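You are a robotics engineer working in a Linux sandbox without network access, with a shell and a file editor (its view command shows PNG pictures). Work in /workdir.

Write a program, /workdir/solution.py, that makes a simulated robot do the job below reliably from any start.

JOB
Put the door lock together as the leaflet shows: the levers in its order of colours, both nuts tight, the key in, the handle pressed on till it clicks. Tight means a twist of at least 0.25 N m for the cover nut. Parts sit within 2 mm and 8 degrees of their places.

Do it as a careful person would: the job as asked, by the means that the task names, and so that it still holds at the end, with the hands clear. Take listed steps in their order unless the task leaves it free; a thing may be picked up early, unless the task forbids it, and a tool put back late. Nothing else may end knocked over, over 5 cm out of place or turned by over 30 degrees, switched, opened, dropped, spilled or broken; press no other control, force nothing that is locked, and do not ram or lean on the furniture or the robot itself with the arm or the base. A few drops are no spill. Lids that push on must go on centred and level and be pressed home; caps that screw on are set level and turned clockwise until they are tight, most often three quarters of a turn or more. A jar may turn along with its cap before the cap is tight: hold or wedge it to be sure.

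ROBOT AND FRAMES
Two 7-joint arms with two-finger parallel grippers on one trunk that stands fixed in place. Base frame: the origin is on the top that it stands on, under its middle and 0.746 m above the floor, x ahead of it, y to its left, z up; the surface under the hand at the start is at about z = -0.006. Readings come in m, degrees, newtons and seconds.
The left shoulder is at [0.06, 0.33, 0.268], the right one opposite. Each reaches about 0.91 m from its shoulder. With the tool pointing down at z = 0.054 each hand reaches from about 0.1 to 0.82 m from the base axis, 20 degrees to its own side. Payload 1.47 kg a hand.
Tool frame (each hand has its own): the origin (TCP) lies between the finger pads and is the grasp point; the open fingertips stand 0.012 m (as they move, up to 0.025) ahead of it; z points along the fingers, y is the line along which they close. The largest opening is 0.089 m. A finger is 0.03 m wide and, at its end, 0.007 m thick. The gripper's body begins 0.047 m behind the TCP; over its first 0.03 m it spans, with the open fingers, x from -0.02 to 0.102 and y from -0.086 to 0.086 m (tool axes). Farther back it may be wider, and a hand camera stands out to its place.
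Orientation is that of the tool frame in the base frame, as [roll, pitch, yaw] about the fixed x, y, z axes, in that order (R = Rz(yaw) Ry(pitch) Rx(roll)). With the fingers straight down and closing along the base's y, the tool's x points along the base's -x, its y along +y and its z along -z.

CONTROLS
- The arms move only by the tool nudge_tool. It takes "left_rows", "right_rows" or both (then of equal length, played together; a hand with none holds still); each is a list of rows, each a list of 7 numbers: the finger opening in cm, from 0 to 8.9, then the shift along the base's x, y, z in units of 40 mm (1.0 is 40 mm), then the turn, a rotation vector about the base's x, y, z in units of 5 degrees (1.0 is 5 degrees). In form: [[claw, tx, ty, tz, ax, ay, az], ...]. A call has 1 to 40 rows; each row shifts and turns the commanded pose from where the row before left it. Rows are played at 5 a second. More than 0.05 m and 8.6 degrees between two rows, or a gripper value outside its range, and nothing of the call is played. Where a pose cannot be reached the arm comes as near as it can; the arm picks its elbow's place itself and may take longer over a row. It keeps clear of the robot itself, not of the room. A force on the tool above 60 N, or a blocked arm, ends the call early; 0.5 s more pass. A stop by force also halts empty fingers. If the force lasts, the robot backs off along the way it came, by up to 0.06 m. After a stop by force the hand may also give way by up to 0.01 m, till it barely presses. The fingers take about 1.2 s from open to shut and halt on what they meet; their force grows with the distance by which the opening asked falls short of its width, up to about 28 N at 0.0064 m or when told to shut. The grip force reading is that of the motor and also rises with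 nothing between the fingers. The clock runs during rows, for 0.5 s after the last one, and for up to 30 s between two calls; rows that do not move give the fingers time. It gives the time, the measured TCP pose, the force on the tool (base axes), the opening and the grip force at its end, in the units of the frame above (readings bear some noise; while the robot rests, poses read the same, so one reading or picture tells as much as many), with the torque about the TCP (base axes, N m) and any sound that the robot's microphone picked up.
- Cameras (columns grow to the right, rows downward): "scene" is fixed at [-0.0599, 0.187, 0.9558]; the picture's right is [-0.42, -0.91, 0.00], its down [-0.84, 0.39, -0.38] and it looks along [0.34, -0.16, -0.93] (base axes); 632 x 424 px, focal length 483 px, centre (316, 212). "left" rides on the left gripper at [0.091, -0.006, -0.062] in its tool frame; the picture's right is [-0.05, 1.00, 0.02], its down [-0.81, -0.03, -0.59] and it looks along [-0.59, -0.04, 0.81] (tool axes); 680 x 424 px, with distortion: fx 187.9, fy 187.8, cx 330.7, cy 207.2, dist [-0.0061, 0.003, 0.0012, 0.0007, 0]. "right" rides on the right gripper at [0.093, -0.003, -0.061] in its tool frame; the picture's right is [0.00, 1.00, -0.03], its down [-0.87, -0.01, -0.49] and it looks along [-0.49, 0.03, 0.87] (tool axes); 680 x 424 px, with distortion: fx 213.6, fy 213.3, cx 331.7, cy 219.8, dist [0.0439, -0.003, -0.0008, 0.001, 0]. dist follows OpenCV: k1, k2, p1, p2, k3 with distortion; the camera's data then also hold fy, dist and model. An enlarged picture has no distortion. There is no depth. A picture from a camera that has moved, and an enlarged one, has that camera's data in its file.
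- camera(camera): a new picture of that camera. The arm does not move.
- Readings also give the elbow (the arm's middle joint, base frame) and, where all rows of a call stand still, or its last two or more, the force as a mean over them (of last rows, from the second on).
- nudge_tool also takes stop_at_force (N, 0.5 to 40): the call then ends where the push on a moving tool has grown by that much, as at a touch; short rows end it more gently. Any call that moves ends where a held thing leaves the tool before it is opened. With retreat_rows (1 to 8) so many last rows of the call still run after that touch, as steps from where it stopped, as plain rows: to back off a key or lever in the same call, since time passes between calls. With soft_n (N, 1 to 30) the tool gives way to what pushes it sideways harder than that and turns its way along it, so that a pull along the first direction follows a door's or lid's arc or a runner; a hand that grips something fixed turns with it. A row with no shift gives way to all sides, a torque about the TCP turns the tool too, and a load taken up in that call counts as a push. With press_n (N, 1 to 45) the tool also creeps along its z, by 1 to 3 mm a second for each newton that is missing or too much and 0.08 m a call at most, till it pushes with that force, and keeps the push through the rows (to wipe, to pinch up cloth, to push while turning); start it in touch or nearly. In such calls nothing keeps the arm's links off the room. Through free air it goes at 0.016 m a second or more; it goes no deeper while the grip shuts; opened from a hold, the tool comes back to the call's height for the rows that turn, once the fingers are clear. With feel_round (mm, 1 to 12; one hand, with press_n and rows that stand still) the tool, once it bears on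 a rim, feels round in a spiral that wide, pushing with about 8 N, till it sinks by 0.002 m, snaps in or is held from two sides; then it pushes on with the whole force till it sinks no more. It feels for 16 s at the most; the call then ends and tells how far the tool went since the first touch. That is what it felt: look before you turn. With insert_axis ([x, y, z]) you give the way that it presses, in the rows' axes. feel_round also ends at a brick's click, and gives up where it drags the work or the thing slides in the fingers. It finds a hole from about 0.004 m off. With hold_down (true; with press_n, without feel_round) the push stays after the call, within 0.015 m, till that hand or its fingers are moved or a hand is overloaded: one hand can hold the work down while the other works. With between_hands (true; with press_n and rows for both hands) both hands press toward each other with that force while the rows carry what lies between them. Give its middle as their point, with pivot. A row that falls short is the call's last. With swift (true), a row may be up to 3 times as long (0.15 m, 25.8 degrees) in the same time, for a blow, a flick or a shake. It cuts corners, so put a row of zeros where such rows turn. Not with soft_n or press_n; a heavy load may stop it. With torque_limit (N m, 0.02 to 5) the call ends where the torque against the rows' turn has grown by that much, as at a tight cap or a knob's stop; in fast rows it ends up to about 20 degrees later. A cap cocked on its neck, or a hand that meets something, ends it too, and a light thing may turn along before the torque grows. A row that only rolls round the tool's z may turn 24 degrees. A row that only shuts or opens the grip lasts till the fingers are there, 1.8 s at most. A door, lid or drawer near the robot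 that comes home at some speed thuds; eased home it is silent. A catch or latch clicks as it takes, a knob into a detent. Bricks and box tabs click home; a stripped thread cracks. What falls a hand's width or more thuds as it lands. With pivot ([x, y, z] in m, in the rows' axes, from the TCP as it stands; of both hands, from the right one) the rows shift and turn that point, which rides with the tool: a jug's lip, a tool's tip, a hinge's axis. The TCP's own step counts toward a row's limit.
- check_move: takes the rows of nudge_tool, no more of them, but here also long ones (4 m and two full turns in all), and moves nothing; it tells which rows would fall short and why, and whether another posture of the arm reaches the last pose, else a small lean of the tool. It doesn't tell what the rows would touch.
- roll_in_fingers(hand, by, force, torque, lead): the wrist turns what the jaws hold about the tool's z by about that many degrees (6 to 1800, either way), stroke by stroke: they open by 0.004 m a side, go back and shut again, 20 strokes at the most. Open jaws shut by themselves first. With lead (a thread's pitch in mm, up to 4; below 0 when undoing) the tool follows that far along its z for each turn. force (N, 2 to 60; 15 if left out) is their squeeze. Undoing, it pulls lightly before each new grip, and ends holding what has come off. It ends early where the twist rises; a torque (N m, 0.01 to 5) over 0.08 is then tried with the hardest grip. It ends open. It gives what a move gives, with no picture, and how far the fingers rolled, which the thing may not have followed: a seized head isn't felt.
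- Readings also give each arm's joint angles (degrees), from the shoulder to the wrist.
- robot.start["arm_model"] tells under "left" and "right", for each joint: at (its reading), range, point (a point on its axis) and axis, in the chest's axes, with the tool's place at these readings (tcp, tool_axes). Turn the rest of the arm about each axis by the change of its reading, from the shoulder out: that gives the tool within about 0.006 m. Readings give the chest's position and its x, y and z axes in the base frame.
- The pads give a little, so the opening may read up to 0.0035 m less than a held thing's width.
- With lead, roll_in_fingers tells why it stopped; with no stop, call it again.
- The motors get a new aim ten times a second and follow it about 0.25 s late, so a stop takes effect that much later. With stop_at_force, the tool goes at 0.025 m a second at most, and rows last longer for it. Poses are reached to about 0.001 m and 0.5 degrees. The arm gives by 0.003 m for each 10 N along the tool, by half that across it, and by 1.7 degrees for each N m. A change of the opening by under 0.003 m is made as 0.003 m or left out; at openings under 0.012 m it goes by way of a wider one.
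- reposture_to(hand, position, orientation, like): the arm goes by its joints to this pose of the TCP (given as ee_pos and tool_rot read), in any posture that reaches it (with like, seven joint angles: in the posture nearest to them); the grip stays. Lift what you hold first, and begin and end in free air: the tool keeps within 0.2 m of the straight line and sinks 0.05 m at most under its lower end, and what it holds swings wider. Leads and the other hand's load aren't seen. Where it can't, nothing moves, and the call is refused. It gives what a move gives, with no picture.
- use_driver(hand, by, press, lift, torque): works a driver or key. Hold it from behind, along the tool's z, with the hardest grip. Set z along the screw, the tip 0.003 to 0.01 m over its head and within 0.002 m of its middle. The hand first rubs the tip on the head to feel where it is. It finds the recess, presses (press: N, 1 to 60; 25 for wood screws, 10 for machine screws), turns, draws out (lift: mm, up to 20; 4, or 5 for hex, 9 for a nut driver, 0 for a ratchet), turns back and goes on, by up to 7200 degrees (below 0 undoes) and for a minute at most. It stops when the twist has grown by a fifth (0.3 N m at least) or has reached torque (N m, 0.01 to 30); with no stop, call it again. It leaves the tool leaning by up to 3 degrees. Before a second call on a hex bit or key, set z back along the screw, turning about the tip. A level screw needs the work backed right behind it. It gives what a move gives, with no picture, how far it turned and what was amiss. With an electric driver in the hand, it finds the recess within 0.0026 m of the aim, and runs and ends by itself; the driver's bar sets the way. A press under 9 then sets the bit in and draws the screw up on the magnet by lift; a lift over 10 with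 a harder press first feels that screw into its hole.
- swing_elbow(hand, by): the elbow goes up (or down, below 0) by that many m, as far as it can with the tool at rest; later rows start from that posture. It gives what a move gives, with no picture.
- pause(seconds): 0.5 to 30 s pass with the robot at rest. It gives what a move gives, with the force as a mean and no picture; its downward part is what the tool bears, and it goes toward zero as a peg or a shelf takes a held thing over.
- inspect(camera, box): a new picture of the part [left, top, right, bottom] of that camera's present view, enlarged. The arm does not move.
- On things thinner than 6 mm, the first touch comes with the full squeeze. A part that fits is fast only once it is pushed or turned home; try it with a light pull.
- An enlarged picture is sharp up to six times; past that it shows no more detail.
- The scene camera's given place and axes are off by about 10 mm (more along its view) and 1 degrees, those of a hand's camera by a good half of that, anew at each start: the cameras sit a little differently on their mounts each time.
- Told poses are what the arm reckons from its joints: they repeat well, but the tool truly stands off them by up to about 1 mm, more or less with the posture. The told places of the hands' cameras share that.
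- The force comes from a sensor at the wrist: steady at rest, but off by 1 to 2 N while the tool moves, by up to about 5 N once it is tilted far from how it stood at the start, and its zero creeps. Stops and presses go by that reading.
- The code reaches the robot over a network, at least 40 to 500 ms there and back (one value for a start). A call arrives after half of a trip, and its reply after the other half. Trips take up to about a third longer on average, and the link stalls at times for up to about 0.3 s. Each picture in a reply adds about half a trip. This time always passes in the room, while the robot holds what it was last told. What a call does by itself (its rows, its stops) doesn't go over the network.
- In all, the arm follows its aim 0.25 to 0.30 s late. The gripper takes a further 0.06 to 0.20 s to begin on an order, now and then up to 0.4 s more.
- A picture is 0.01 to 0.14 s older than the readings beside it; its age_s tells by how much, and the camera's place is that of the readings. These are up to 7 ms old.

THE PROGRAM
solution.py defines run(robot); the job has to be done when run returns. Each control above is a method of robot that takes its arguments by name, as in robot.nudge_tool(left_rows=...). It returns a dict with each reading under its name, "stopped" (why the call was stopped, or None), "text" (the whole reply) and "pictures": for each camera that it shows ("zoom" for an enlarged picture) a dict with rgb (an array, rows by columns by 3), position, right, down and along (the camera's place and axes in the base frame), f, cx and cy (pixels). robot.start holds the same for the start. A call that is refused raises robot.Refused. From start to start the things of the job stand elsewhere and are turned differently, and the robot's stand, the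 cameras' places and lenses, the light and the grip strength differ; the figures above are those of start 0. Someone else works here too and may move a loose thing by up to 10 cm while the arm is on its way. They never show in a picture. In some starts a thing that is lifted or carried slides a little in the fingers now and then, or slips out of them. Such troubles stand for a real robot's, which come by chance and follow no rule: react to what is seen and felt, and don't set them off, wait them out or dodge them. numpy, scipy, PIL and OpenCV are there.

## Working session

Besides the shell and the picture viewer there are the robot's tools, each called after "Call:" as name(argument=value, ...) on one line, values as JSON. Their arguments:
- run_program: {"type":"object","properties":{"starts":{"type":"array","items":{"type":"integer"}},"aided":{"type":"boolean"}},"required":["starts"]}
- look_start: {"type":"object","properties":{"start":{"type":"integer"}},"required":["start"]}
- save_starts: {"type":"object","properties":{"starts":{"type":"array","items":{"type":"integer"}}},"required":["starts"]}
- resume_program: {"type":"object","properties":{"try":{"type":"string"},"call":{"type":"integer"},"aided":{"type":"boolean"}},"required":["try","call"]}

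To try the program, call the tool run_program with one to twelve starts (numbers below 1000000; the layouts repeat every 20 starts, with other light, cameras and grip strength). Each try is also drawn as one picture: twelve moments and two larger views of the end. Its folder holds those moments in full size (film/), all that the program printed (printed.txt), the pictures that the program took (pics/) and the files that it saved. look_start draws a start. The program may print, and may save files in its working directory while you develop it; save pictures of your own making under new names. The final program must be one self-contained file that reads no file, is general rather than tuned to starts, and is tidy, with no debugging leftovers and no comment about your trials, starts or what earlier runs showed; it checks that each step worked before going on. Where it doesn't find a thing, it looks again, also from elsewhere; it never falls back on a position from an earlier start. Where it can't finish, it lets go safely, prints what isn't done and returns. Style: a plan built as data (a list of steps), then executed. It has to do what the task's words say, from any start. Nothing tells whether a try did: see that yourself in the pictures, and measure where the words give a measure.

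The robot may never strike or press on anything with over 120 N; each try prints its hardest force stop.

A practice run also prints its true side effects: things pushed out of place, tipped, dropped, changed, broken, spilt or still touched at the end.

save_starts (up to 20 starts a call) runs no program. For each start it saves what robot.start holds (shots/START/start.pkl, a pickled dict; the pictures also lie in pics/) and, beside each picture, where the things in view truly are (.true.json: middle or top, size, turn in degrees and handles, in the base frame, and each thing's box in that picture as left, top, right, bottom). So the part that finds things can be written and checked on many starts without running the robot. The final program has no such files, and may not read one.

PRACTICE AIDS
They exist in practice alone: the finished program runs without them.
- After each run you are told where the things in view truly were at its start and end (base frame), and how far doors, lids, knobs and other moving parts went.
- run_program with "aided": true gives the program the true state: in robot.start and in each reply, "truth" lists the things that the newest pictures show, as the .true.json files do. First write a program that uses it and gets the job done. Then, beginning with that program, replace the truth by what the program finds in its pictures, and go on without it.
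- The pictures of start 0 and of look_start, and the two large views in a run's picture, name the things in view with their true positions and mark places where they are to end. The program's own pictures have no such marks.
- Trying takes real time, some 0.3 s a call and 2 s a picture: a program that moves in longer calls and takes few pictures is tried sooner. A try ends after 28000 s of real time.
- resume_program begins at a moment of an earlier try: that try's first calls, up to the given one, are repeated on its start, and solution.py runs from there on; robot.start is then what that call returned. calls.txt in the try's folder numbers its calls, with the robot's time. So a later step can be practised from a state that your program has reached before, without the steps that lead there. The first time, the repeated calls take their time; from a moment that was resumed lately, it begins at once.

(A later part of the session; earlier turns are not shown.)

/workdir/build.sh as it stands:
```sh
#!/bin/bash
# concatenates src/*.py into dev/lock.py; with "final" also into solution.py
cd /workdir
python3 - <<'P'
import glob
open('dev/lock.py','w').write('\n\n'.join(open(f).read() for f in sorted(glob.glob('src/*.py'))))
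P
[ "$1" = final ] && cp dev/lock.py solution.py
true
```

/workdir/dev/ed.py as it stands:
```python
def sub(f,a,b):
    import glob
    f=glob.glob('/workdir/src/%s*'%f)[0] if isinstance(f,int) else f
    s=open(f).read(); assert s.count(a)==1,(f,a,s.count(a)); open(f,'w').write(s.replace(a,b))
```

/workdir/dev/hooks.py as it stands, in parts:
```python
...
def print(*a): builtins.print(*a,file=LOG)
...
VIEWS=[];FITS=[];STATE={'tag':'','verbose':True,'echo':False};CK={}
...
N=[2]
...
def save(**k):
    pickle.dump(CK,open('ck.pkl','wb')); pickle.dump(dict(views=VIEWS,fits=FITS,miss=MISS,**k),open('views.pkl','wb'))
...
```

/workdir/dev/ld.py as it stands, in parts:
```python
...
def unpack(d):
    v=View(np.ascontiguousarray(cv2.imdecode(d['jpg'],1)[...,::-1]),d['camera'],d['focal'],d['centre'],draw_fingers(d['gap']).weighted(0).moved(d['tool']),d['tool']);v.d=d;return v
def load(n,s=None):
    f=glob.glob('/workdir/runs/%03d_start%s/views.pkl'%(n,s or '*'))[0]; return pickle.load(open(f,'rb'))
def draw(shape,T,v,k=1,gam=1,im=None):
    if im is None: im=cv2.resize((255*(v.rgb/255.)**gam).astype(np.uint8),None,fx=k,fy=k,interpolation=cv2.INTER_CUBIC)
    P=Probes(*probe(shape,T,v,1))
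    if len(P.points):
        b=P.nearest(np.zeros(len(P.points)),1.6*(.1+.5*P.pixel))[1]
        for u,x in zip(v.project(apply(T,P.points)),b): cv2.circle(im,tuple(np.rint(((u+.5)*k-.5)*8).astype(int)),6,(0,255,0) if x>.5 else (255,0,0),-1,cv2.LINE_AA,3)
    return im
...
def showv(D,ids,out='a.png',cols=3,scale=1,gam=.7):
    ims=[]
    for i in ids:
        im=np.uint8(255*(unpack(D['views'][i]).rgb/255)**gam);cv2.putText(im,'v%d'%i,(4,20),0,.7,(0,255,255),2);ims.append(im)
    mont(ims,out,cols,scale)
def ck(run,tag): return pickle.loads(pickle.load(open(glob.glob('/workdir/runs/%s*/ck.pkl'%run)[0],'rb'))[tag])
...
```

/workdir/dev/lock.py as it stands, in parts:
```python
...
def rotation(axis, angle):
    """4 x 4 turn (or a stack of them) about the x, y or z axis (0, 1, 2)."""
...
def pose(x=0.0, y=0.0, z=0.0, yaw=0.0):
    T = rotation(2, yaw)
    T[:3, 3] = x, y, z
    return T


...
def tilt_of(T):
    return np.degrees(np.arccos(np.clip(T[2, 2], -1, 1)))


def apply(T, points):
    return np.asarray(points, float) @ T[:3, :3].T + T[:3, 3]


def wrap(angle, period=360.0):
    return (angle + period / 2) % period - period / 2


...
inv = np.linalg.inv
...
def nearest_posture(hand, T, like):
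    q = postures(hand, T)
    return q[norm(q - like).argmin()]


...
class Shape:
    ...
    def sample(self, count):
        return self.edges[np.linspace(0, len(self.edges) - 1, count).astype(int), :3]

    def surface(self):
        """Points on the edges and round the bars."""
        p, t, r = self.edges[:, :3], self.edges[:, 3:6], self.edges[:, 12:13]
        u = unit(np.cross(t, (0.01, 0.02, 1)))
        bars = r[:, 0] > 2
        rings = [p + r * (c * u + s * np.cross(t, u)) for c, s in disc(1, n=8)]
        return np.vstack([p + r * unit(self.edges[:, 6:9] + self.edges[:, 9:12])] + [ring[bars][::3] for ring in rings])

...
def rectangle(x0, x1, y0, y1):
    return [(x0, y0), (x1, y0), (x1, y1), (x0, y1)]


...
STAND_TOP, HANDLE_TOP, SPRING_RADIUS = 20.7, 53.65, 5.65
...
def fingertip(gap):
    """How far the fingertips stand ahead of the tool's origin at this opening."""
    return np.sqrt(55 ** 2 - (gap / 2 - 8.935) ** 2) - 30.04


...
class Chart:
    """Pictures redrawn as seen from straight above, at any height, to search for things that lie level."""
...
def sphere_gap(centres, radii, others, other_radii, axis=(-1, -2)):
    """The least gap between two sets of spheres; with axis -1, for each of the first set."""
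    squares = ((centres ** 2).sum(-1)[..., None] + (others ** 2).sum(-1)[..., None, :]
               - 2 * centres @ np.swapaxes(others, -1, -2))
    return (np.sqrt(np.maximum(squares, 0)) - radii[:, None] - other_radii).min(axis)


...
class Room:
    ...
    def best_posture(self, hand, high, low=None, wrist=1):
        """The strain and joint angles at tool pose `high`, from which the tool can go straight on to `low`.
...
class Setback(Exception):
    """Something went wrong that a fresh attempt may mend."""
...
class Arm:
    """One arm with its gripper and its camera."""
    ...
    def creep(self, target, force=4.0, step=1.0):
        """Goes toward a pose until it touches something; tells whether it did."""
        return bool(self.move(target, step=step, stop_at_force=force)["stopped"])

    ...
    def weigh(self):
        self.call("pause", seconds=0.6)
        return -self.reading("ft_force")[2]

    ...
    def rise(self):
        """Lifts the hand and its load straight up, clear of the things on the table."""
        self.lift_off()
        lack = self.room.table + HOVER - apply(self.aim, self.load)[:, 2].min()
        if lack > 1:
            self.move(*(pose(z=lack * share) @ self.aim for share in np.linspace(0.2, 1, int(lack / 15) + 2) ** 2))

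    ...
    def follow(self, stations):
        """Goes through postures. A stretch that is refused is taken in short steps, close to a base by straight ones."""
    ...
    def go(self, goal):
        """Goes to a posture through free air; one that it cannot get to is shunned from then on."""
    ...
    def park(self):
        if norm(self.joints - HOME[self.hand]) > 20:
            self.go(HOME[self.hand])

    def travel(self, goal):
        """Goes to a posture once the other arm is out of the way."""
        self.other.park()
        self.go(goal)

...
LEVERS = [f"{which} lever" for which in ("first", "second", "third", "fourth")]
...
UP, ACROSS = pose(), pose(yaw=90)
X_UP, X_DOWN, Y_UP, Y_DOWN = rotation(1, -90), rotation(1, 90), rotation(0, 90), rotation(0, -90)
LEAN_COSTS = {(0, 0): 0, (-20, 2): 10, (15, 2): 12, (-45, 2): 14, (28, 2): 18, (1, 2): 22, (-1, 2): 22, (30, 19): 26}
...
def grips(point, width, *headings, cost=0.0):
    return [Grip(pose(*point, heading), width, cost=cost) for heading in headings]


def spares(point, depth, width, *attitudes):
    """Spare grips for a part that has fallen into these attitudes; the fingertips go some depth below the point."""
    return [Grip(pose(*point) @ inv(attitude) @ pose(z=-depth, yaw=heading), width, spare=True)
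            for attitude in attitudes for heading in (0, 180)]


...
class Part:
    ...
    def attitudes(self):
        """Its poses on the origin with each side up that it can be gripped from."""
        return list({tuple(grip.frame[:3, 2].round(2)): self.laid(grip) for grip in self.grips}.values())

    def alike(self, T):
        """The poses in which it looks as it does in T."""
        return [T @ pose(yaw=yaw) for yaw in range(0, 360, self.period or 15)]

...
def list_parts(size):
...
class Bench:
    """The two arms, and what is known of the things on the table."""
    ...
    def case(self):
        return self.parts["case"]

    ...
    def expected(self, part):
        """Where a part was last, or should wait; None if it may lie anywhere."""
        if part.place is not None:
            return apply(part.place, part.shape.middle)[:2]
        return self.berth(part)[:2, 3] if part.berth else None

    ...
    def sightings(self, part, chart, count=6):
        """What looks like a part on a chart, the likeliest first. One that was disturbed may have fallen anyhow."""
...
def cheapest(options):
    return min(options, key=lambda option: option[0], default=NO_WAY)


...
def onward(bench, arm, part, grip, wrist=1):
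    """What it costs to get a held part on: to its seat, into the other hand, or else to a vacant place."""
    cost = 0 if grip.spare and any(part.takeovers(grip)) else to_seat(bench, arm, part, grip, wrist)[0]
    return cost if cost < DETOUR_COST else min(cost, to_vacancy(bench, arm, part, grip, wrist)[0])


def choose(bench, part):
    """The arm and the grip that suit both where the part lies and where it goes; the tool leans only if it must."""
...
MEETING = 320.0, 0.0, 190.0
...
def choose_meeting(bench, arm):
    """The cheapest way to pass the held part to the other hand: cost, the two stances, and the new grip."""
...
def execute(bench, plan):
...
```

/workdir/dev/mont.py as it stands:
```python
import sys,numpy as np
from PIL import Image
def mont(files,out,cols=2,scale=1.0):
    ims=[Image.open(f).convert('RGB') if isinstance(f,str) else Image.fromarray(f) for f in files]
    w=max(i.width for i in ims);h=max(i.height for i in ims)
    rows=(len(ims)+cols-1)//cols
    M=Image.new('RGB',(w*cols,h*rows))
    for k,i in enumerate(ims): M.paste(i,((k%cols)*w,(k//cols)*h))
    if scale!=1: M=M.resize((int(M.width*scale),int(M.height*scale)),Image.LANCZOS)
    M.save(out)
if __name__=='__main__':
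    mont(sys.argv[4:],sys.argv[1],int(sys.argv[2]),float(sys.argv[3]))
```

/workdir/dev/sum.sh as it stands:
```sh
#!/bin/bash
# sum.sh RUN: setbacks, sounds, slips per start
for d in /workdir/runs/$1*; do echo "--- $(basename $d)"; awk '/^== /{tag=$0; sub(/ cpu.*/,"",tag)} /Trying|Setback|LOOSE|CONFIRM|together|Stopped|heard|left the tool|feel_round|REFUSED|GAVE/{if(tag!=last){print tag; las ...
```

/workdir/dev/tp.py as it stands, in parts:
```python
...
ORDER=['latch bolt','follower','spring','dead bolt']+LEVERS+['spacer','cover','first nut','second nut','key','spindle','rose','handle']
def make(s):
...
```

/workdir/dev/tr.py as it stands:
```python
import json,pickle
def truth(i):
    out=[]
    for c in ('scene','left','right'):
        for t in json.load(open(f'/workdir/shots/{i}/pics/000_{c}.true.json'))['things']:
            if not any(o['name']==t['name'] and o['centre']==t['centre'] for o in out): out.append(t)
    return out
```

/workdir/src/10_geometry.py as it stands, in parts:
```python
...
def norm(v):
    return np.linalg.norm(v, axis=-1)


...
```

View /workdir/dev/a.png

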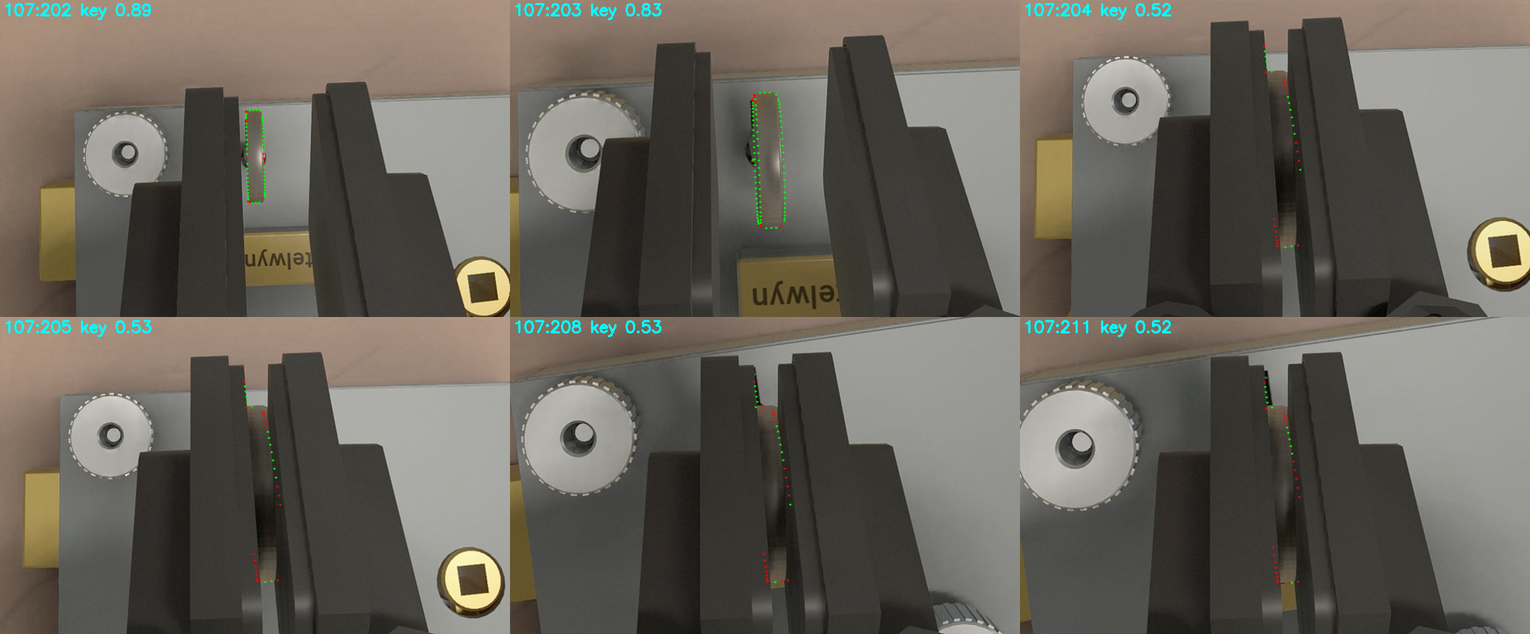

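```bash
cd /workdir/dev && cat > e5.py <<'E'
from ed import sub
sub(70,'100 * (room < -1)','30 * max(-room, 0)')
sub(60,'''                   for (lean, beside), cost in LEAN_COSTS.items() for grip in self.grips)
''','''                   for (lean, beside), cost in costs.items() for grip in self.grips)
''')
sub(60,'''        leaning = (replace(grip, lean=lean''','''        costs = LEAN_COSTS | END_ON_COSTS if self.socketed else LEAN_COSTS
        leaning = (replace(grip, lean=lean''')
sub(60,'''(30, 19): 26}
''','''(30, 19): 26}
END_ON_COSTS = {(-45, 2): 45}
''')
sub(60,'''KEY_GRIPS =''','''SPRING_GRIPS = grips((0, 0, -2.6), 27.4, 90) + spares((0, 0, 0), 2.6, 2 * SPRING_RADIUS, UP)[:1]
KEY_GRIPS =''')
sub(60,'''28, grips((0, 0, -2.6), 27.4, 90), period=180,
             rest=26.3, berth''','''28, SPRING_GRIPS, period=180, rest=26.3,
             berth''')
E
python e5.py; cd ..; ./build.sh; cat >> dev/hooks.py <<'E'
_ex=K.Bench.examine
def examine(b,p,point):
    t=time.process_time(); f=_ex(b,p,point); print('   EXAMINED %s at'%p.name,point.round(),'-> %.2f'%f.score,K.apply(f.pose,p.shape.middle).round(1),'up',f.pose[2,:3],'low %.1f'%(K.apply(f.pose,p.shape.surface())[:,2].min()-b.room.table),'v%d %.0fs'%(len(VIEWS)-1,time.process_time()-t)); return f
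K.Bench.examine=examine
_seek=K.Bench.seek
def seek(b,p):
    CK['seek %d'%len(VIEWS)]=pickle.dumps(dict(bench=b,N=N[0],part=p.name)); print('   SEEK',p.name,len(VIEWS)); return _seek(b,p)
K.Bench.seek=seek
_cm=K.choose_meeting
def cm(b,arm):
    t=time.process_time(); r=_cm(b,arm); print('   MEETING %.1f'%r[0],*([r[2].lean,[s.tool[:3,2] for s in r[1]],'gap %.0f'%K.sphere_gap(*r[1][0].spheres,*r[1][1].spheres)] if r[1] else []),'%.0fs'%(time.process_time()-t)); return r
K.choose_meeting=cm
def provoke(drops):
    """practice only: name -> (tilt, height of lowest point, where): lets a part fall once to exercise the rescue"""
    _pick=K.pick
    def pick(b,p):
        todo=drops.pop(p.name,None)
        if not todo: return _pick(b,p)
        tilt,h,where=todo; full=p.leaning_grips
        if tilt>70: p.leaning_grips=[g for g in full if g.lean==28 and not g.spare]
        try: arm=_pick(b,p)
        finally: p.leaning_grips=full
        xy=b.expected(p) if where is None else K.apply(b.case.place@p.seat,p.shape.middle)[:2] if where=='seat' else b.parts[where].home[:2,3]
        opts=[]
        for t in range(tilt,-1,-5):
            for yaw in range(0,360,20):
                tool=K.pose(yaw=yaw)@arm.aim@K.rotation(1,t); P=K.apply(tool@arm.held,p.shape.sample(60))
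                tool=K.pose(*(xy-P.mean(0)[:2]),b.room.table+h-P[:,2].min())@tool
                c,q=b.room.best_posture(arm.hand,K.pose(z=125-h)@tool,tool); opts.append((c+(not tilt)*abs(K.wrap(yaw)),q,tool))
            if min(o[0] for o in opts)<60: break
        c,q,tool=K.cheapest(opts); arm.travel(q); arm.creep(tool,6,5)
        print('   DROP',p.name,'tilt %.0f'%K.tilt_of(arm.tool@arm.held))
        arm.grip(arm.hold.width+25); arm.weigh(); arm.rise(); arm.grip(0)
        raise K.Setback('practice drop')
    K.pick=pick
E
cat > dev/drop.sh <<'E'
#!/bin/bash
# drop.sh "name,name" "{'name':(tilt,height,where)}"
cat > /workdir/solution.py <<F
import sys; sys.path.insert(0,'/workdir/dev')
import hooks
import lock as K
hooks.provoke($2)
def run(robot):
    try: K.execute(K.Bench(robot),[s for s in K.PLAN if s.part is None or s.part in '$1'.split(',') and s.action is not K.tighten])
    finally: hooks.save()
F
E
chmod +x dev/drop.sh; sed -i 's/LOOSE|CONFIRM/LOOSE|EXAMINED|MEETING|DROP/' dev/sum.sh
cd dev; export OMP_NUM_THREADS=1; cat > th.py <<'E'
"""offline: rescue planning"""
from tp import *
Arm.follow=follow
rng=np.random.default_rng(1)
for s in map(int,sys.argv[1:]):
    b=make(s)
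    for n in ORDER:
        P=b.parts[n]
        if P.lost: continue
        P.tried=(pose(z=900),);xy=b.expected(P) if not P.rest else b.parts['latch bolt'].home[:2,3]
        for A in P.attitudes[1:] if n not in LEVERS[1:]+['second nut'] else []:
            P.place=pose(*xy,b.room.table,rng.uniform(0,360))@A;t=time.time();P.lost=False
            try:
                arm,grip,place,q=choose(b,P);t1=time.time()-t;arm.travel(q);arm.part,arm.hold,arm.held=P,grip,inv(grip.tool)
                c,team,g=choose_meeting(b,arm)
                o=''
                if team:
                    o='gap %.0f B lean %d onward %.0f'%(sphere_gap(*team[0].spheres,*team[1].spheres),g.lean,onward(b,arm.other,P,g))
                    arm.travel(team[0].outside);arm.follow([nearest_posture(arm.hand,team[0].tool,team[0].outside)]);arm.other.go(team[1].outside)
                    arm.other.follow([nearest_posture(arm.other.hand,team[1].tool,team[1].outside)]);arm.follow([team[0].outside]);arm.part=None;arm.other.part,arm.other.held=P,inv(g.tool);arm.park()
                print(s,n,A[2,:3].round(1),arm.hand[0],'w%.0f L%d'%(grip.width,grip.lean),'meet %.0f'%c,o,'%.0f+%.0fs'%(t1,time.time()-t-t1),flush=True)
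            except Setback as e: print(s,n,A[2,:3].round(1),e)
            for a in b.arms: a.part=None
        P.fitted=P.seat;P.lost=False
E
(python th.py 31 > o1.txt 2>&1 & python th.py 29 > o2.txt 2>&1; wait); cat o1.txt o2.txt
```

```text
31 latch bolt [-0.  0. -1.] r w5 L0 meet 456 gap 138 B lean 0 onward 440 0+6s
31 latch bolt [-0.  1.  0.] r w7 L0 meet 459 gap 77 B lean 15 onward 441 0+3s
31 latch bolt [ 0. -1.  0.] r w7 L-20 meet 464 gap 31 B lean -20 onward 444 1+5s
31 follower [ 0.  0. -1.] l w18 L0 meet 22 gap 142 B lean 0 onward 4 0+11s
31 follower [ 1.  -0.2  0. ] l w34 L0 meet 36 gap 12 B lean -20 onward 5 1+4s
31 follower [-1.  -0.2  0. ] l w34 L0 meet 22 gap 66 B lean -20 onward 5 0+2s
31 dead bolt [-0.  0. -1.] r w21 L0 meet 56 gap 139 B lean 0 onward 40 0+6s
31 dead bolt [-0.  1.  0.] r w3 L0 meet 47 gap 55 B lean 0 onward 40 0+3s
31 dead bolt [ 0. -1.  0.] r w3 L0 meet 47 gap 55 B lean 0 onward 40 0+3s
31 first lever [ 0.  0. -1.] r w24 L0 meet 29 gap 137 B lean 0 onward 13 0+4s
31 first nut [ 0.  0. -1.] r w13 L0 meet 18 gap 141 B lean 0 onward 0 1+5s
31 first nut [1. 0. 0.] r w13 L1 meet 9 gap 35 B lean 0 onward 0 44+4s
31 key [1. 0. 0.] r w14 L0 meet 7 gap 90 B lean 0 onward 2 0+1s
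31 key [-1.  0.  0.] r w14 L0 meet 8 gap 90 B lean 0 onward 2 0+1s
31 spindle [1. 0. 0.] r w8 L0 meet 7 gap 67 B lean 0 onward 2 0+1s
31 rose [ 0.  0. -1.] l w40 L0 meet 21 gap 129 B lean 0 onward 3 1+6s
31 handle [-0.  1.  0.] r w17 L0 meet 11 gap 35 B lean 0 onward 0 0+1s
31 handle [ 0. -1.  0.] l w17 L0 meet 13 gap 35 B lean 0 onward 2 0+1s
29 latch bolt [-0.  0. -1.] l w5 L0 meet 20 gap 138 B lean 0 onward 3 0+2s
29 latch bolt [-0.  1.  0.] r w7 L0 meet 35 gap 102 B lean -45 onward 8 0+5s
29 latch bolt [ 0. -1.  0.] l w7 L-20 meet 13 gap 49 B lean 0 onward 5 1+2s
29 follower [ 0.  0. -1.] r w18 L0 meet 21 gap 142 B lean 0 onward 2 0+11s
29 follower [ 1.  -0.2  0. ] r w34 L0 meet 20 gap 61 B lean -20 onward 6 0+2s
29 follower [-1.  -0.2  0. ] r w34 L0 meet 19 gap 66 B lean -20 onward 4 0+2s
29 dead bolt [-0.  0. -1.] r w21 L0 meet 17 gap 139 B lean 0 onward 0 0+2s
29 dead bolt [-0.  1.  0.] r w3 L0 meet 13 gap 55 B lean 0 onward 3 0+2s
29 dead bolt [ 0. -1.  0.] r w3 L0 meet 6 gap 55 B lean 0 onward 0 0+1s
29 first lever [ 0.  0. -1.] l w60 L0 meet 28 gap 130 B lean 0 onward 12 0+5s
29 first nut [ 0.  0. -1.] r w13 L0 meet 19 gap 141 B lean 0 onward 0 1+6s
29 first nut [1. 0. 0.] l w13 L-1 meet 7 gap 53 B lean 0 onward 0 41+2s
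29 key [1. 0. 0.] r w14 L0 meet 15 gap 21 B lean 0 onward 1 0+2s
29 key [-1.  0.  0.] l w14 L0 meet 6 gap 91 B lean 0 onward 1 0+1s
29 spindle [1. 0. 0.] r w8 L0 meet 10 gap 45 B lean 0 onward 3 0+3s
29 rose [ 0.  0. -1.] l w40 L0 meet 18 gap 129 B lean 0 onward 1 1+4s
29 handle [-0.  1.  0.] l w18 L0 meet 10 gap 35 B lean 0 onward 1 0+1s
29 handle [ 0. -1.  0.] r w18 L0 meet 15 gap 35 B lean 0 onward 1 0+1s
```

```bash
cd /workdir && dev/drop.sh "follower,cover,first nut,key,spindle,rose,handle" "{'follower':(65,15,None),'first nut':(65,20,None),'key':(50,10,'follower'),'spindle':(50,10,'follower'),'rose':(100,25,None),'handle':(0,20,'follower')}"
```

```text
(no output)
```

Call:
run_program(starts=[29], aided=true)

```text
start 29: the program ran to its end; ended at 903 s after 360 calls; force stops 0; side effects: none; picture: runs/047_start29/film.png
truly, at the start (base frame, m): lock case middle [0.243, 0.034, 0.02], turned -94.0 degrees; red lock lever middle [0.32, 0.191, 0.016], turned 80.0 degrees; yellow lock lever middle [0.38, 0.183, 0.016], turned -92.0 degrees; green lock lever middle [0.198, 0.21, 0.016], turned 99.0 degrees; blue lock lever middle [0.262, 0.196, 0.016], turned 65.0 degrees; latch bolt middle [0.485, -0.045, 0.01], turned 98.0 degrees; dead bolt middle [0.365, 0.048, 0.01], turned 127.0 degrees; brass follower middle [0.23, 0.282, 0.012], turned -78.0 degrees; nylon spacer middle [0.401, 0.298, 0.003], turned -69.0 degrees; handle rose middle [0.455, 0.23, 0.004], turned -89.0 degrees; lock cover middle [0.207, -0.155, 0.022], turned 74.0 degrees; square spindle middle [0.392, -0.209, 0.032], turned -29.0 degrees; door key middle [0.378, -0.26, 0.04], turned -119.0 degrees; coil spring middle [0.341, -0.334, 0.027], turned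 -94.0 degrees; cover nut middle [0.537, 0.158, 0.01], turned 71.0 degrees; cover nut middle [0.481, 0.138, 0.01], turned 97.0 degrees
truly, at the end (base frame, m): lock case middle [0.243, 0.034, 0.02], turned -94.0 degrees; red lock lever middle [0.32, 0.191, 0.016], turned 80.0 degrees; yellow lock lever middle [0.38, 0.183, 0.016], turned -92.0 degrees; green lock lever middle [0.198, 0.21, 0.016], turned 99.0 degrees; blue lock lever middle [0.262, 0.196, 0.016], turned 65.0 degrees; latch bolt middle [0.485, -0.045, 0.01], turned 98.0 degrees; dead bolt middle [0.365, 0.048, 0.01], turned 127.0 degrees; brass follower middle [0.262, 0.082, 0.015], turned -94.0 degrees; nylon spacer middle [0.401, 0.298, 0.003], turned -69.0 degrees; handle rose middle [0.455, 0.23, 0.004], turned -89.0 degrees; lock cover middle [0.243, 0.033, 0.031], turned -94.0 degrees; square spindle middle [0.392, -0.209, 0.032], turned -29.0 degrees; door key middle [0.378, -0.26, 0.04], turned -119.0 degrees; coil spring middle [0.341, -0.334, 0.027], turned -94.0 degrees; cover nut middle [0.537, 0.158, 0.01], turned 71.0 degrees; cover nut middle [0.479, 0.14, 0.01], turned -79.0 degrees
```

```bash
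cd /workdir && dev/sum.sh 047 200 | head -60; grep -A32 MEETING runs/047*/log.txt | cut -c1-190 | head -80
```

```text
--- 047_start29
== set_in follower call 49
   DROP follower tilt 55
PRINT Setback: practice drop.
   EXAMINED follower at [225. 284.  13.] -> 0.76 [224.9 284.2  13.7] up [-0.  0.  1.] low -0.1 v39 11s
   LOOSE follower [-196.3   -34.65   -2.77   -0.03    0.14  155.88]
   #96 t227 r nudge [231.3 281.4 142.1] g13.7 F [ 0.3  0.1 -0.3]  heard: thud
PRINT Setback: the follower is not in the fingers.
   EXAMINED follower at [221. 292.  14.] -> 0.66 [221.2 291.9  13.2] up [-0.   -0.01  1.  ] low -0.6 v48 14s
   LOOSE follower [-202.65  -39.32   -3.23   -0.18   -0.51  146.18]
== set_in first nut call 170
   DROP first nut tilt 56
PRINT Setback: practice drop.
   EXAMINED first nut at [363. 164.  37.] -> 0.29 [371.4 176.1  51. ] up [ 1. -0. -0.] low 38.3 v76 9s
   EXAMINED first nut at [371.  63.  37.] -> 0.36 [351.   74.   10.1] up [ 1.  0. -0.] low -2.7 v79 8s
   EXAMINED first nut at [338. 160.  13.] -> 0.28 [315.8 169.4   9.8] up [-0.  0.  1.] low -1.1 v82 11s
   EXAMINED first nut at [555.  55.  45.] -> 0.29 [545.8  41.1  28.2] up [ 1.  0. -0.] low 15.5 v89 8s
   EXAMINED first nut at [487. 141.  27.] -> 0.29 [481.5 142.4  16.3] up [1. 0. 0.] low 3.6 v92 10s
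   EXAMINED first nut at [586. 101.  29.] -> 0.26 [594.5 101.2  23.8] up [ 1. -0. -0.] low 11.0 v95 7s
   EXAMINED first nut at [477. 424.  37.] -> 0.37 [474.1 437.1  17.3] up [0.94 0.34 0.11] low 4.5 v102 8s
   EXAMINED first nut at [483. 155.  43.] -> 0.32 [479.7 140.7  15. ] up [ 1. -0. -0.] low 2.3 v105 10s
   EXAMINED first nut at [655. 131.  13.] -> 0.30 [661.4 122.4  15.9] up [1. 0. 0.] low 3.1 v108 7s
   EXAMINED first nut at [525. 164.  35.] -> 0.14 [529.9 148.4  43.8] up [ 1. -0. -0.] low 31.1 v115 10s
   EXAMINED first nut at [401. 196.  45.] -> 0.33 [381.3 187.5  18.6] up [ 1. -0. -0.] low 5.8 v118 9s
   EXAMINED first nut at [318. 185.  13.] -> 0.30 [316.1 188.   22.8] up [ 1.   -0.   -0.01] low 10.0 v121 8s
   EXAMINED first nut at [387.  20.  29.] -> 0.23 [386.3   9.1  19. ] up [ 1. -0. -0.] low 6.3 v128 8s
   EXAMINED first nut at [400. 164.  29.] -> 0.30 [392.9 175.1  19.5] up [ 1.  -0.   0.1] low 6.7 v131 7s
   EXAMINED first nut at [524. 152.  35.] -> 0.18 [532.  149.1  34.9] up [-0.02 -0.26  0.97] low 22.6 v134 10s
   EXAMINED first nut at [536. 147.  35.] -> 0.21 [534.8 152.2  26.2] up [ 0.04 -0.2   0.98] low 14.2 v141 11s
   EXAMINED first nut at [409.  18.  45.] -> 0.24 [393.7  16.2  12.5] up [ 1.  0. -0.] low -0.3 v144 8s
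   EXAMINED first nut at [694. 138.  21.] -> 0.19 [684.2 127.7  28.9] up [ 1. -0.  0.] low 16.1 v147 8s
PRINT Stopped: the first nut is nowhere to be found. Not done: put the first nut on, put the key in, stand the key upright, put the spindle in, put the rose on, put the handle on, press the handle hom
```

```bash
cd /workdir && grep -E "cand .*nut|choose" runs/047*/log.txt | cut -c1-190 | head; cd dev; export OMP_NUM_THREADS=1; grep SEEK ../runs/047*/log.txt; python - <<'E'
from ld import *
D=load(47); showv(D,[70,71,72,73,90,91])
E
```

```text
   cand first nut 0.83(481,136,1 y0 t0) 0.77(537,158,1 y0 t0) 0.37(528,162,1 y0 t0) 0.28(460,458,1 y0 t0) 0.24(466,432,1 y0 t0) 0s
   cand second nut 0.77(537,158,1 y0 t0) 0.37(528,162,1 y0 t0) 0.28(460,458,1 y0 t0) 0.24(466,432,1 y0 t0) 0.23(398,295,1 y0 t0) 0s
   choose right [ 0.  0. 20.  0.  0. 90.] lean 0 at [222. 280.   2.   0.   0. -80.]
   choose right [  0.   0.  16.   0.   0. 180.] lean 0 at [231. 281.   1.   0.   0.  62.]
   choose right [  0.   0.  20.  -0.  -0. -90.] lean 0 at [227. 287.   1.  -0.  -0.  53.]
   choose left [ 8. -3.  4.  0.  0. 90.] lean 0 at [ 207. -156.   17.   -0.    0.   74.]
   choose right [ 0.  0. 12.  0.  0.  0.] lean 0 at [481. 137.   1.   0.   0. 120.]
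   cand first nut 0.53(363,173,36 y-98 t90) 0.52(367,172,44 y-99 t90) 0.51(363,145,44 y-120 t89) 0.48(360,146,36 y-99 t89) 0.46(375,54,36 y-127 t89) 10s
   cand first nut 0.51(360,149,44 y84 t90) 0.50(356,149,28 y85 t90) 0.35(376,174,36 y82 t89) 0.34(358,168,28 y84 t89) 0.32(353,141,20 y86 t90) 1s
   cand first nut 0.31(372,183,44 y98 t89) 0.30(375,180,36 y-150 t90) 0.27(372,174,33 y0 t0) 0.26(377,176,20 y-85 t90) 0.25(373,173,25 y0 t0) 1s
   SEEK follower 33
   SEEK follower 42
   SEEK first nut 70
```

View /workdir/dev/a.png

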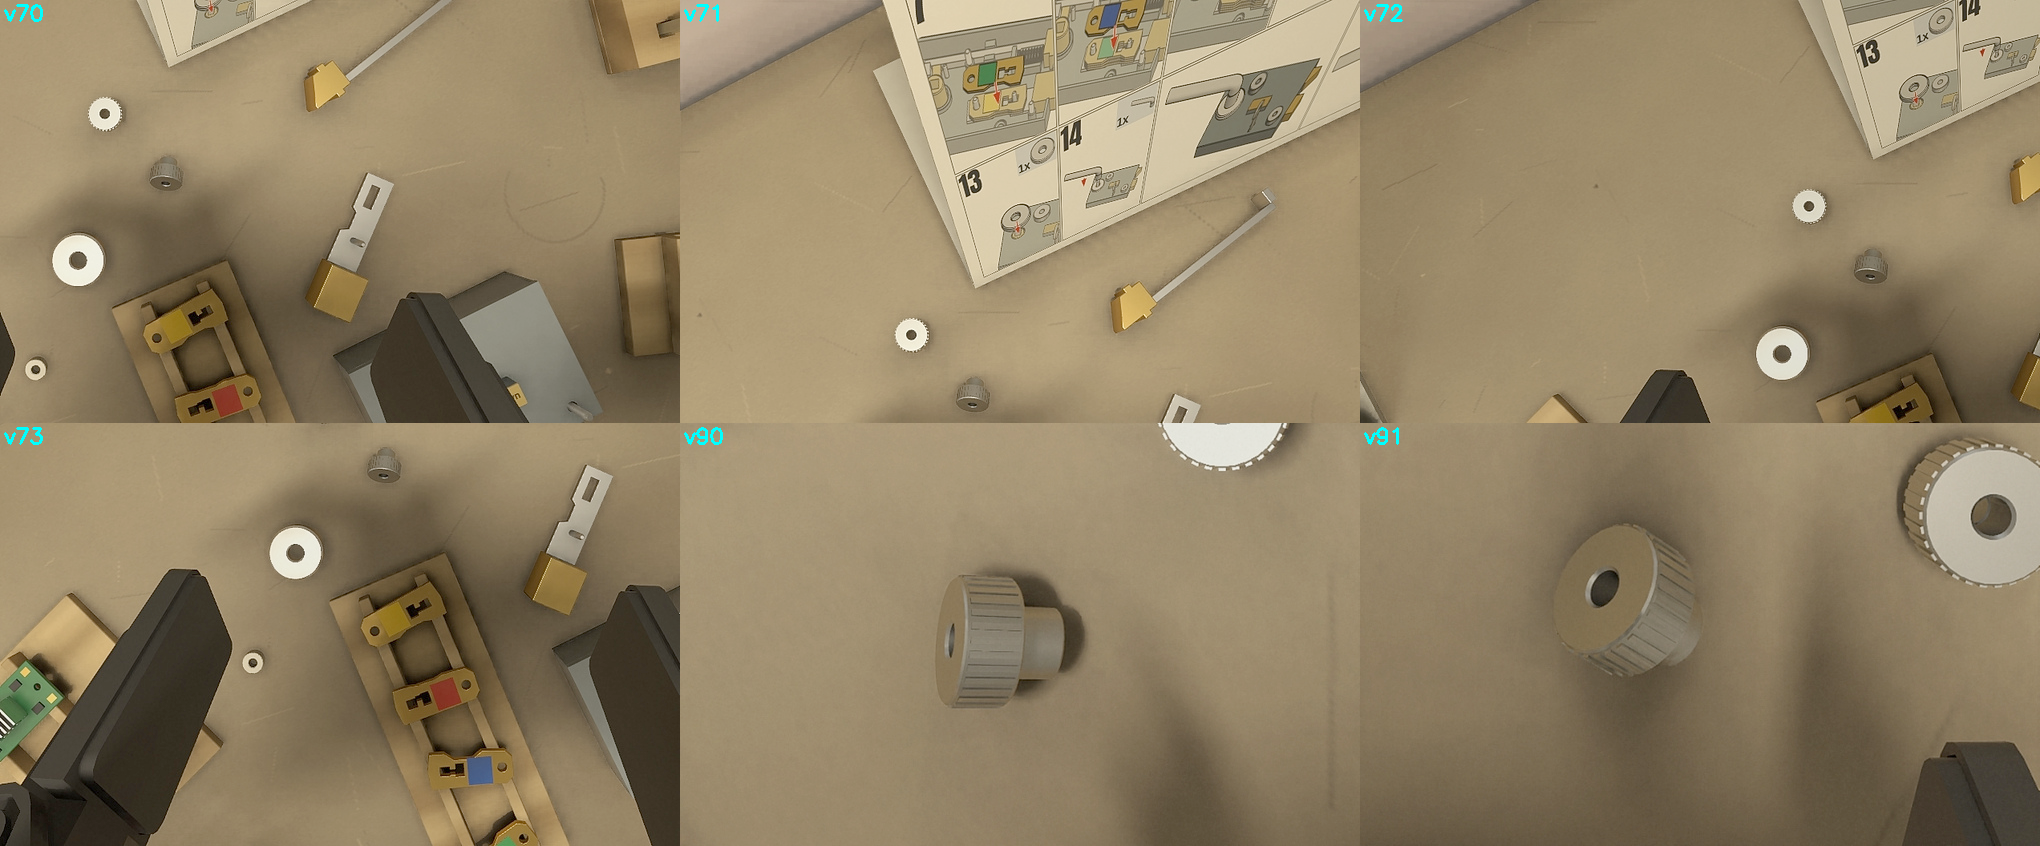

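```bash
cd /workdir/dev && cat > e6.py <<'E'
from ed import sub
sub(60,'''             + spares((0, 0, 9.5), 5, 19, ACROSS @ X_UP))''','''             + spares((0, 0, 9.5), 5, 19, ACROSS @ X_UP) + spares((0, 0, 13), 5, 22.9, rotation(1, -60)))''')
sub(70,'''    poses = [T for T in part.alike(place) if tilt_of(T @ grip.frame) < 40]
''','''    poses = [T for T in part.alike(place) if tilt_of(T @ grip.frame) < 70 and grip.lowest(T) > bench.room.table - 3]
''')
sub(60,'''    def clears(self, other):''','''    def lowest(self, place):
        """How low the fingers' rounded corners come when the part is at a place."""
        corners = np.c_[rectangle(-11.85, 11.85, -self.width / 2, self.width / 2), np.full(4, fingertip(self.width) - 4)]
        return apply(place @ self.tool, corners)[:, 2].min() - 4

    def clears(self, other):''')
E
python e6.py; ../build.sh; export OMP_NUM_THREADS=1; cat >> ld.py <<'E'
def bench_at(run,tag):
    C=ck(run,tag);b=C['bench'];new=list_parts(b.size)
    for n,p in new.items():
        for f in ('place','fitted','lost','colour','disturbed','tried','home'):
            if hasattr(b.parts[n],f): setattr(p,f,getattr(b.parts[n],f))
    b.parts=new;return b
def fmt(P,R,n=6): return ' '.join('%.2f(%d,%d,%d t%d)'%(f.score,*apply(f.pose,P.shape.middle),tilt_of(f.pose)) for f in R[:n])
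E
python - <<'E'
from ld import *
D=load(47); b=bench_at('047','seek 70'); P=b.parts['first nut']
V=lambda r:[unpack(D['views'][i]) for i in r]
for i in (70,83,96,109,122,135,90,91,92,103,104,105): print(i,D['views'][i]['camera'][:3,3])
c=b.expected(P)
for ids in (range(70,74),[*range(70,74),*range(83,87)],[*range(70,74),*range(109,113)],[*range(96,100),*range(122,126)]):
    t=time.time();R=b.sightings(P,Chart(V(ids),c-180,c+180,1.0)); print(fmt(P,R,8),'%.0fs'%(time.time()-t))
class A:
    def __init__(s,v): s.v=v
    def look(s,*a): return s.v
ims=[]
for ids,pt in (((90,91,92),(487,141,27)),((103,104,105),(480,145,20))):
    L=V(ids); it=iter(L); b.hover=lambda *a:A(next(it))
    f=b.examine(P,np.array(pt,float)); print(fmt(P,[f])); ims+=[draw(P.shape,f.pose,v) for v in L]
mont(ims,'a.png',3,.75)
E
```

```text
70 [482.83 136.85 301.87]
83 [612.82 137.42 301.48]
96 [522.84 262.32 302.38]
109 [379.18 213.94 301.78]
122 [377.68  60.81 301.18]
135 [523.33  14.13 301.57]
90 [551.64 139.73 236.54]
91 [454.97 196.95 236.72]
92 [454.55  84.39 237.03]
103 [548.67 156.57 235.98]
104 [451.09 211.81 236.88]
105 [451.39  98.87 236.27]
0.54(366,163,44 t90) 0.54(362,163,36 t90) 0.54(364,155,44 t89) 0.53(359,164,28 t90) 0.52(361,155,36 t89) 0.47(370,62,36 t89) 0.45(363,59,20 t90) 0.45(366,60,28 t90) 9s
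0.56(361,155,36 t89) 0.55(364,155,44 t89) 0.53(362,163,36 t90) 0.52(366,163,44 t90) 0.52(359,164,28 t90) 0.51(358,156,28 t89) 0.50(342,158,20 t90) 0.49(337,160,12 t90) 14s
0.47(319,185,12 t89) 0.44(320,186,20 t89) 0.42(381,206,11 t0) 0.41(318,185,12 t90) 0.41(402,195,12 t90) 0.40(319,186,20 t90) 0.39(401,176,12 t90) 0.39(379,189,12 t90) 16s
0.65(387,20,28 t90) 0.63(386,21,36 t90) 0.61(387,19,20 t90) 0.60(386,22,44 t90) 0.56(388,17,12 t90) 0.47(315,169,10 t0) 0.45(387,20,28 t89) 0.44(317,166,18 t0) 15s
0.32(480,142,13 t89)
0.33(479,140,14 t89)
```

View /workdir/dev/a.png

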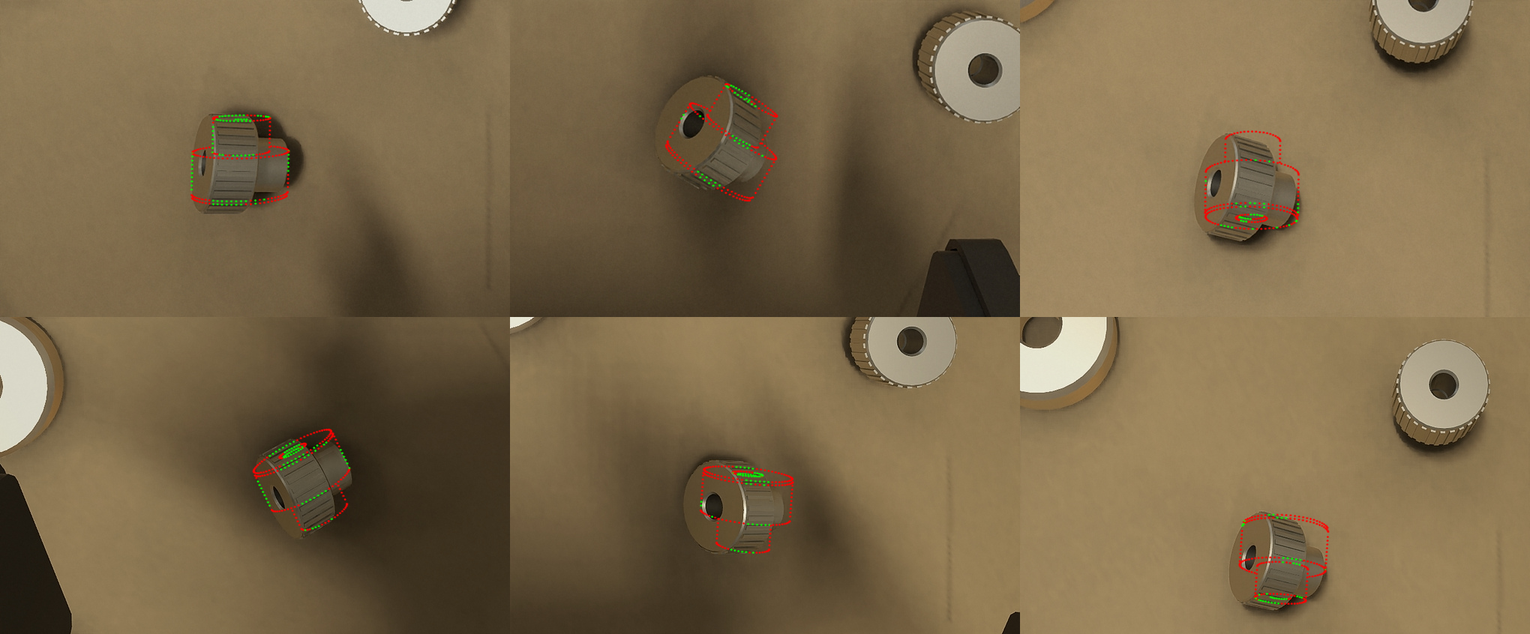

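```bash
cd /workdir/dev && python - <<'E'
from ed import sub
sub(65,'abs(attitude[2, 2]) < 0.5','abs(attitude[2, 2]) < 0.9')
E
../build.sh; export OMP_NUM_THREADS=1; cat > t47.py <<'E'
from ld import *
D=load(47); b=bench_at('047','seek 70'); P=b.parts['first nut']
V=lambda r:[unpack(D['views'][i]) for i in r]
c=b.expected(P)
for ids in (range(70,74),range(83,87),range(109,113),[*range(70,74),*range(109,113)],[*range(96,100),*range(122,126)]):
    t=time.time();R=b.sightings(P,Chart(V(ids),c-180,c+180,1.0)); print(fmt(P,R,6),'%.0fs'%(time.time()-t)); print('    true',fmt(P,[f for f in R if norm(apply(f.pose,P.shape.middle)[:2]-(479,140))<8],4))
class A:
    def __init__(s,v): s.v=v
    def look(s,*a): return s.v
ims=[]
for ids,pt in (((90,91,92),(487,141,27)),((103,104,105),(480,145,20))):
    L=V(ids); it=iter(L); b.hover=lambda *a:A(next(it))
    f=b.examine(P,np.array(pt,float)); print(fmt(P,[f])); ims+=[draw(P.shape,f.pose,v) for v in L]
mont(ims,'a.png',3,.75)
E
python t47.py
```

```text
0.61(478,139,11 t60) 0.60(366,57,19 t60) 0.59(401,32,44 t60) 0.58(369,60,27 t60) 0.58(478,139,19 t60) 0.58(363,54,12 t60) 12s
    true 0.61(478,139,11 t60) 0.58(478,139,19 t60) 0.55(479,139,27 t60) 0.46(478,140,35 t59)
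0.59(479,140,12 t60) 0.56(483,140,19 t60) 0.55(484,31,19 t60) 0.54(484,-14,12 t60) 0.54(486,140,27 t60) 0.53(488,-10,19 t60) 10s
    true 0.59(479,140,12 t60) 0.56(483,140,19 t60) 0.54(486,140,27 t60) 0.37(483,140,11 t0)
0.64(477,143,19 t59) 0.64(479,141,12 t59) 0.61(473,145,28 t59) 0.61(648,148,12 t89) 0.60(471,147,35 t59) 0.58(650,148,20 t89) 12s
    true 0.64(477,143,19 t59) 0.64(479,141,12 t59) 0.40(476,143,19 t179) 0.38(475,145,11 t60)
0.62(478,139,11 t60) 0.48(478,139,19 t60) 0.48(479,139,27 t60) 0.47(319,185,12 t89) 0.45(366,57,19 t60) 0.45(369,60,27 t60) 21s
    true 0.62(478,139,11 t60) 0.48(478,139,19 t60) 0.48(479,139,27 t60) 0.36(474,143,19 t0)
0.65(387,20,28 t90) 0.63(386,21,36 t90) 0.62(479,141,11 t60) 0.61(387,19,20 t90) 0.60(386,22,44 t90) 0.56(388,17,12 t90) 18s
    true 0.62(479,141,11 t60) 0.40(475,139,19 t60) 0.38(481,144,19 t60) 0.33(472,136,27 t60)
0.71(478,140,10 t60)
0.71(479,141,11 t60)
```

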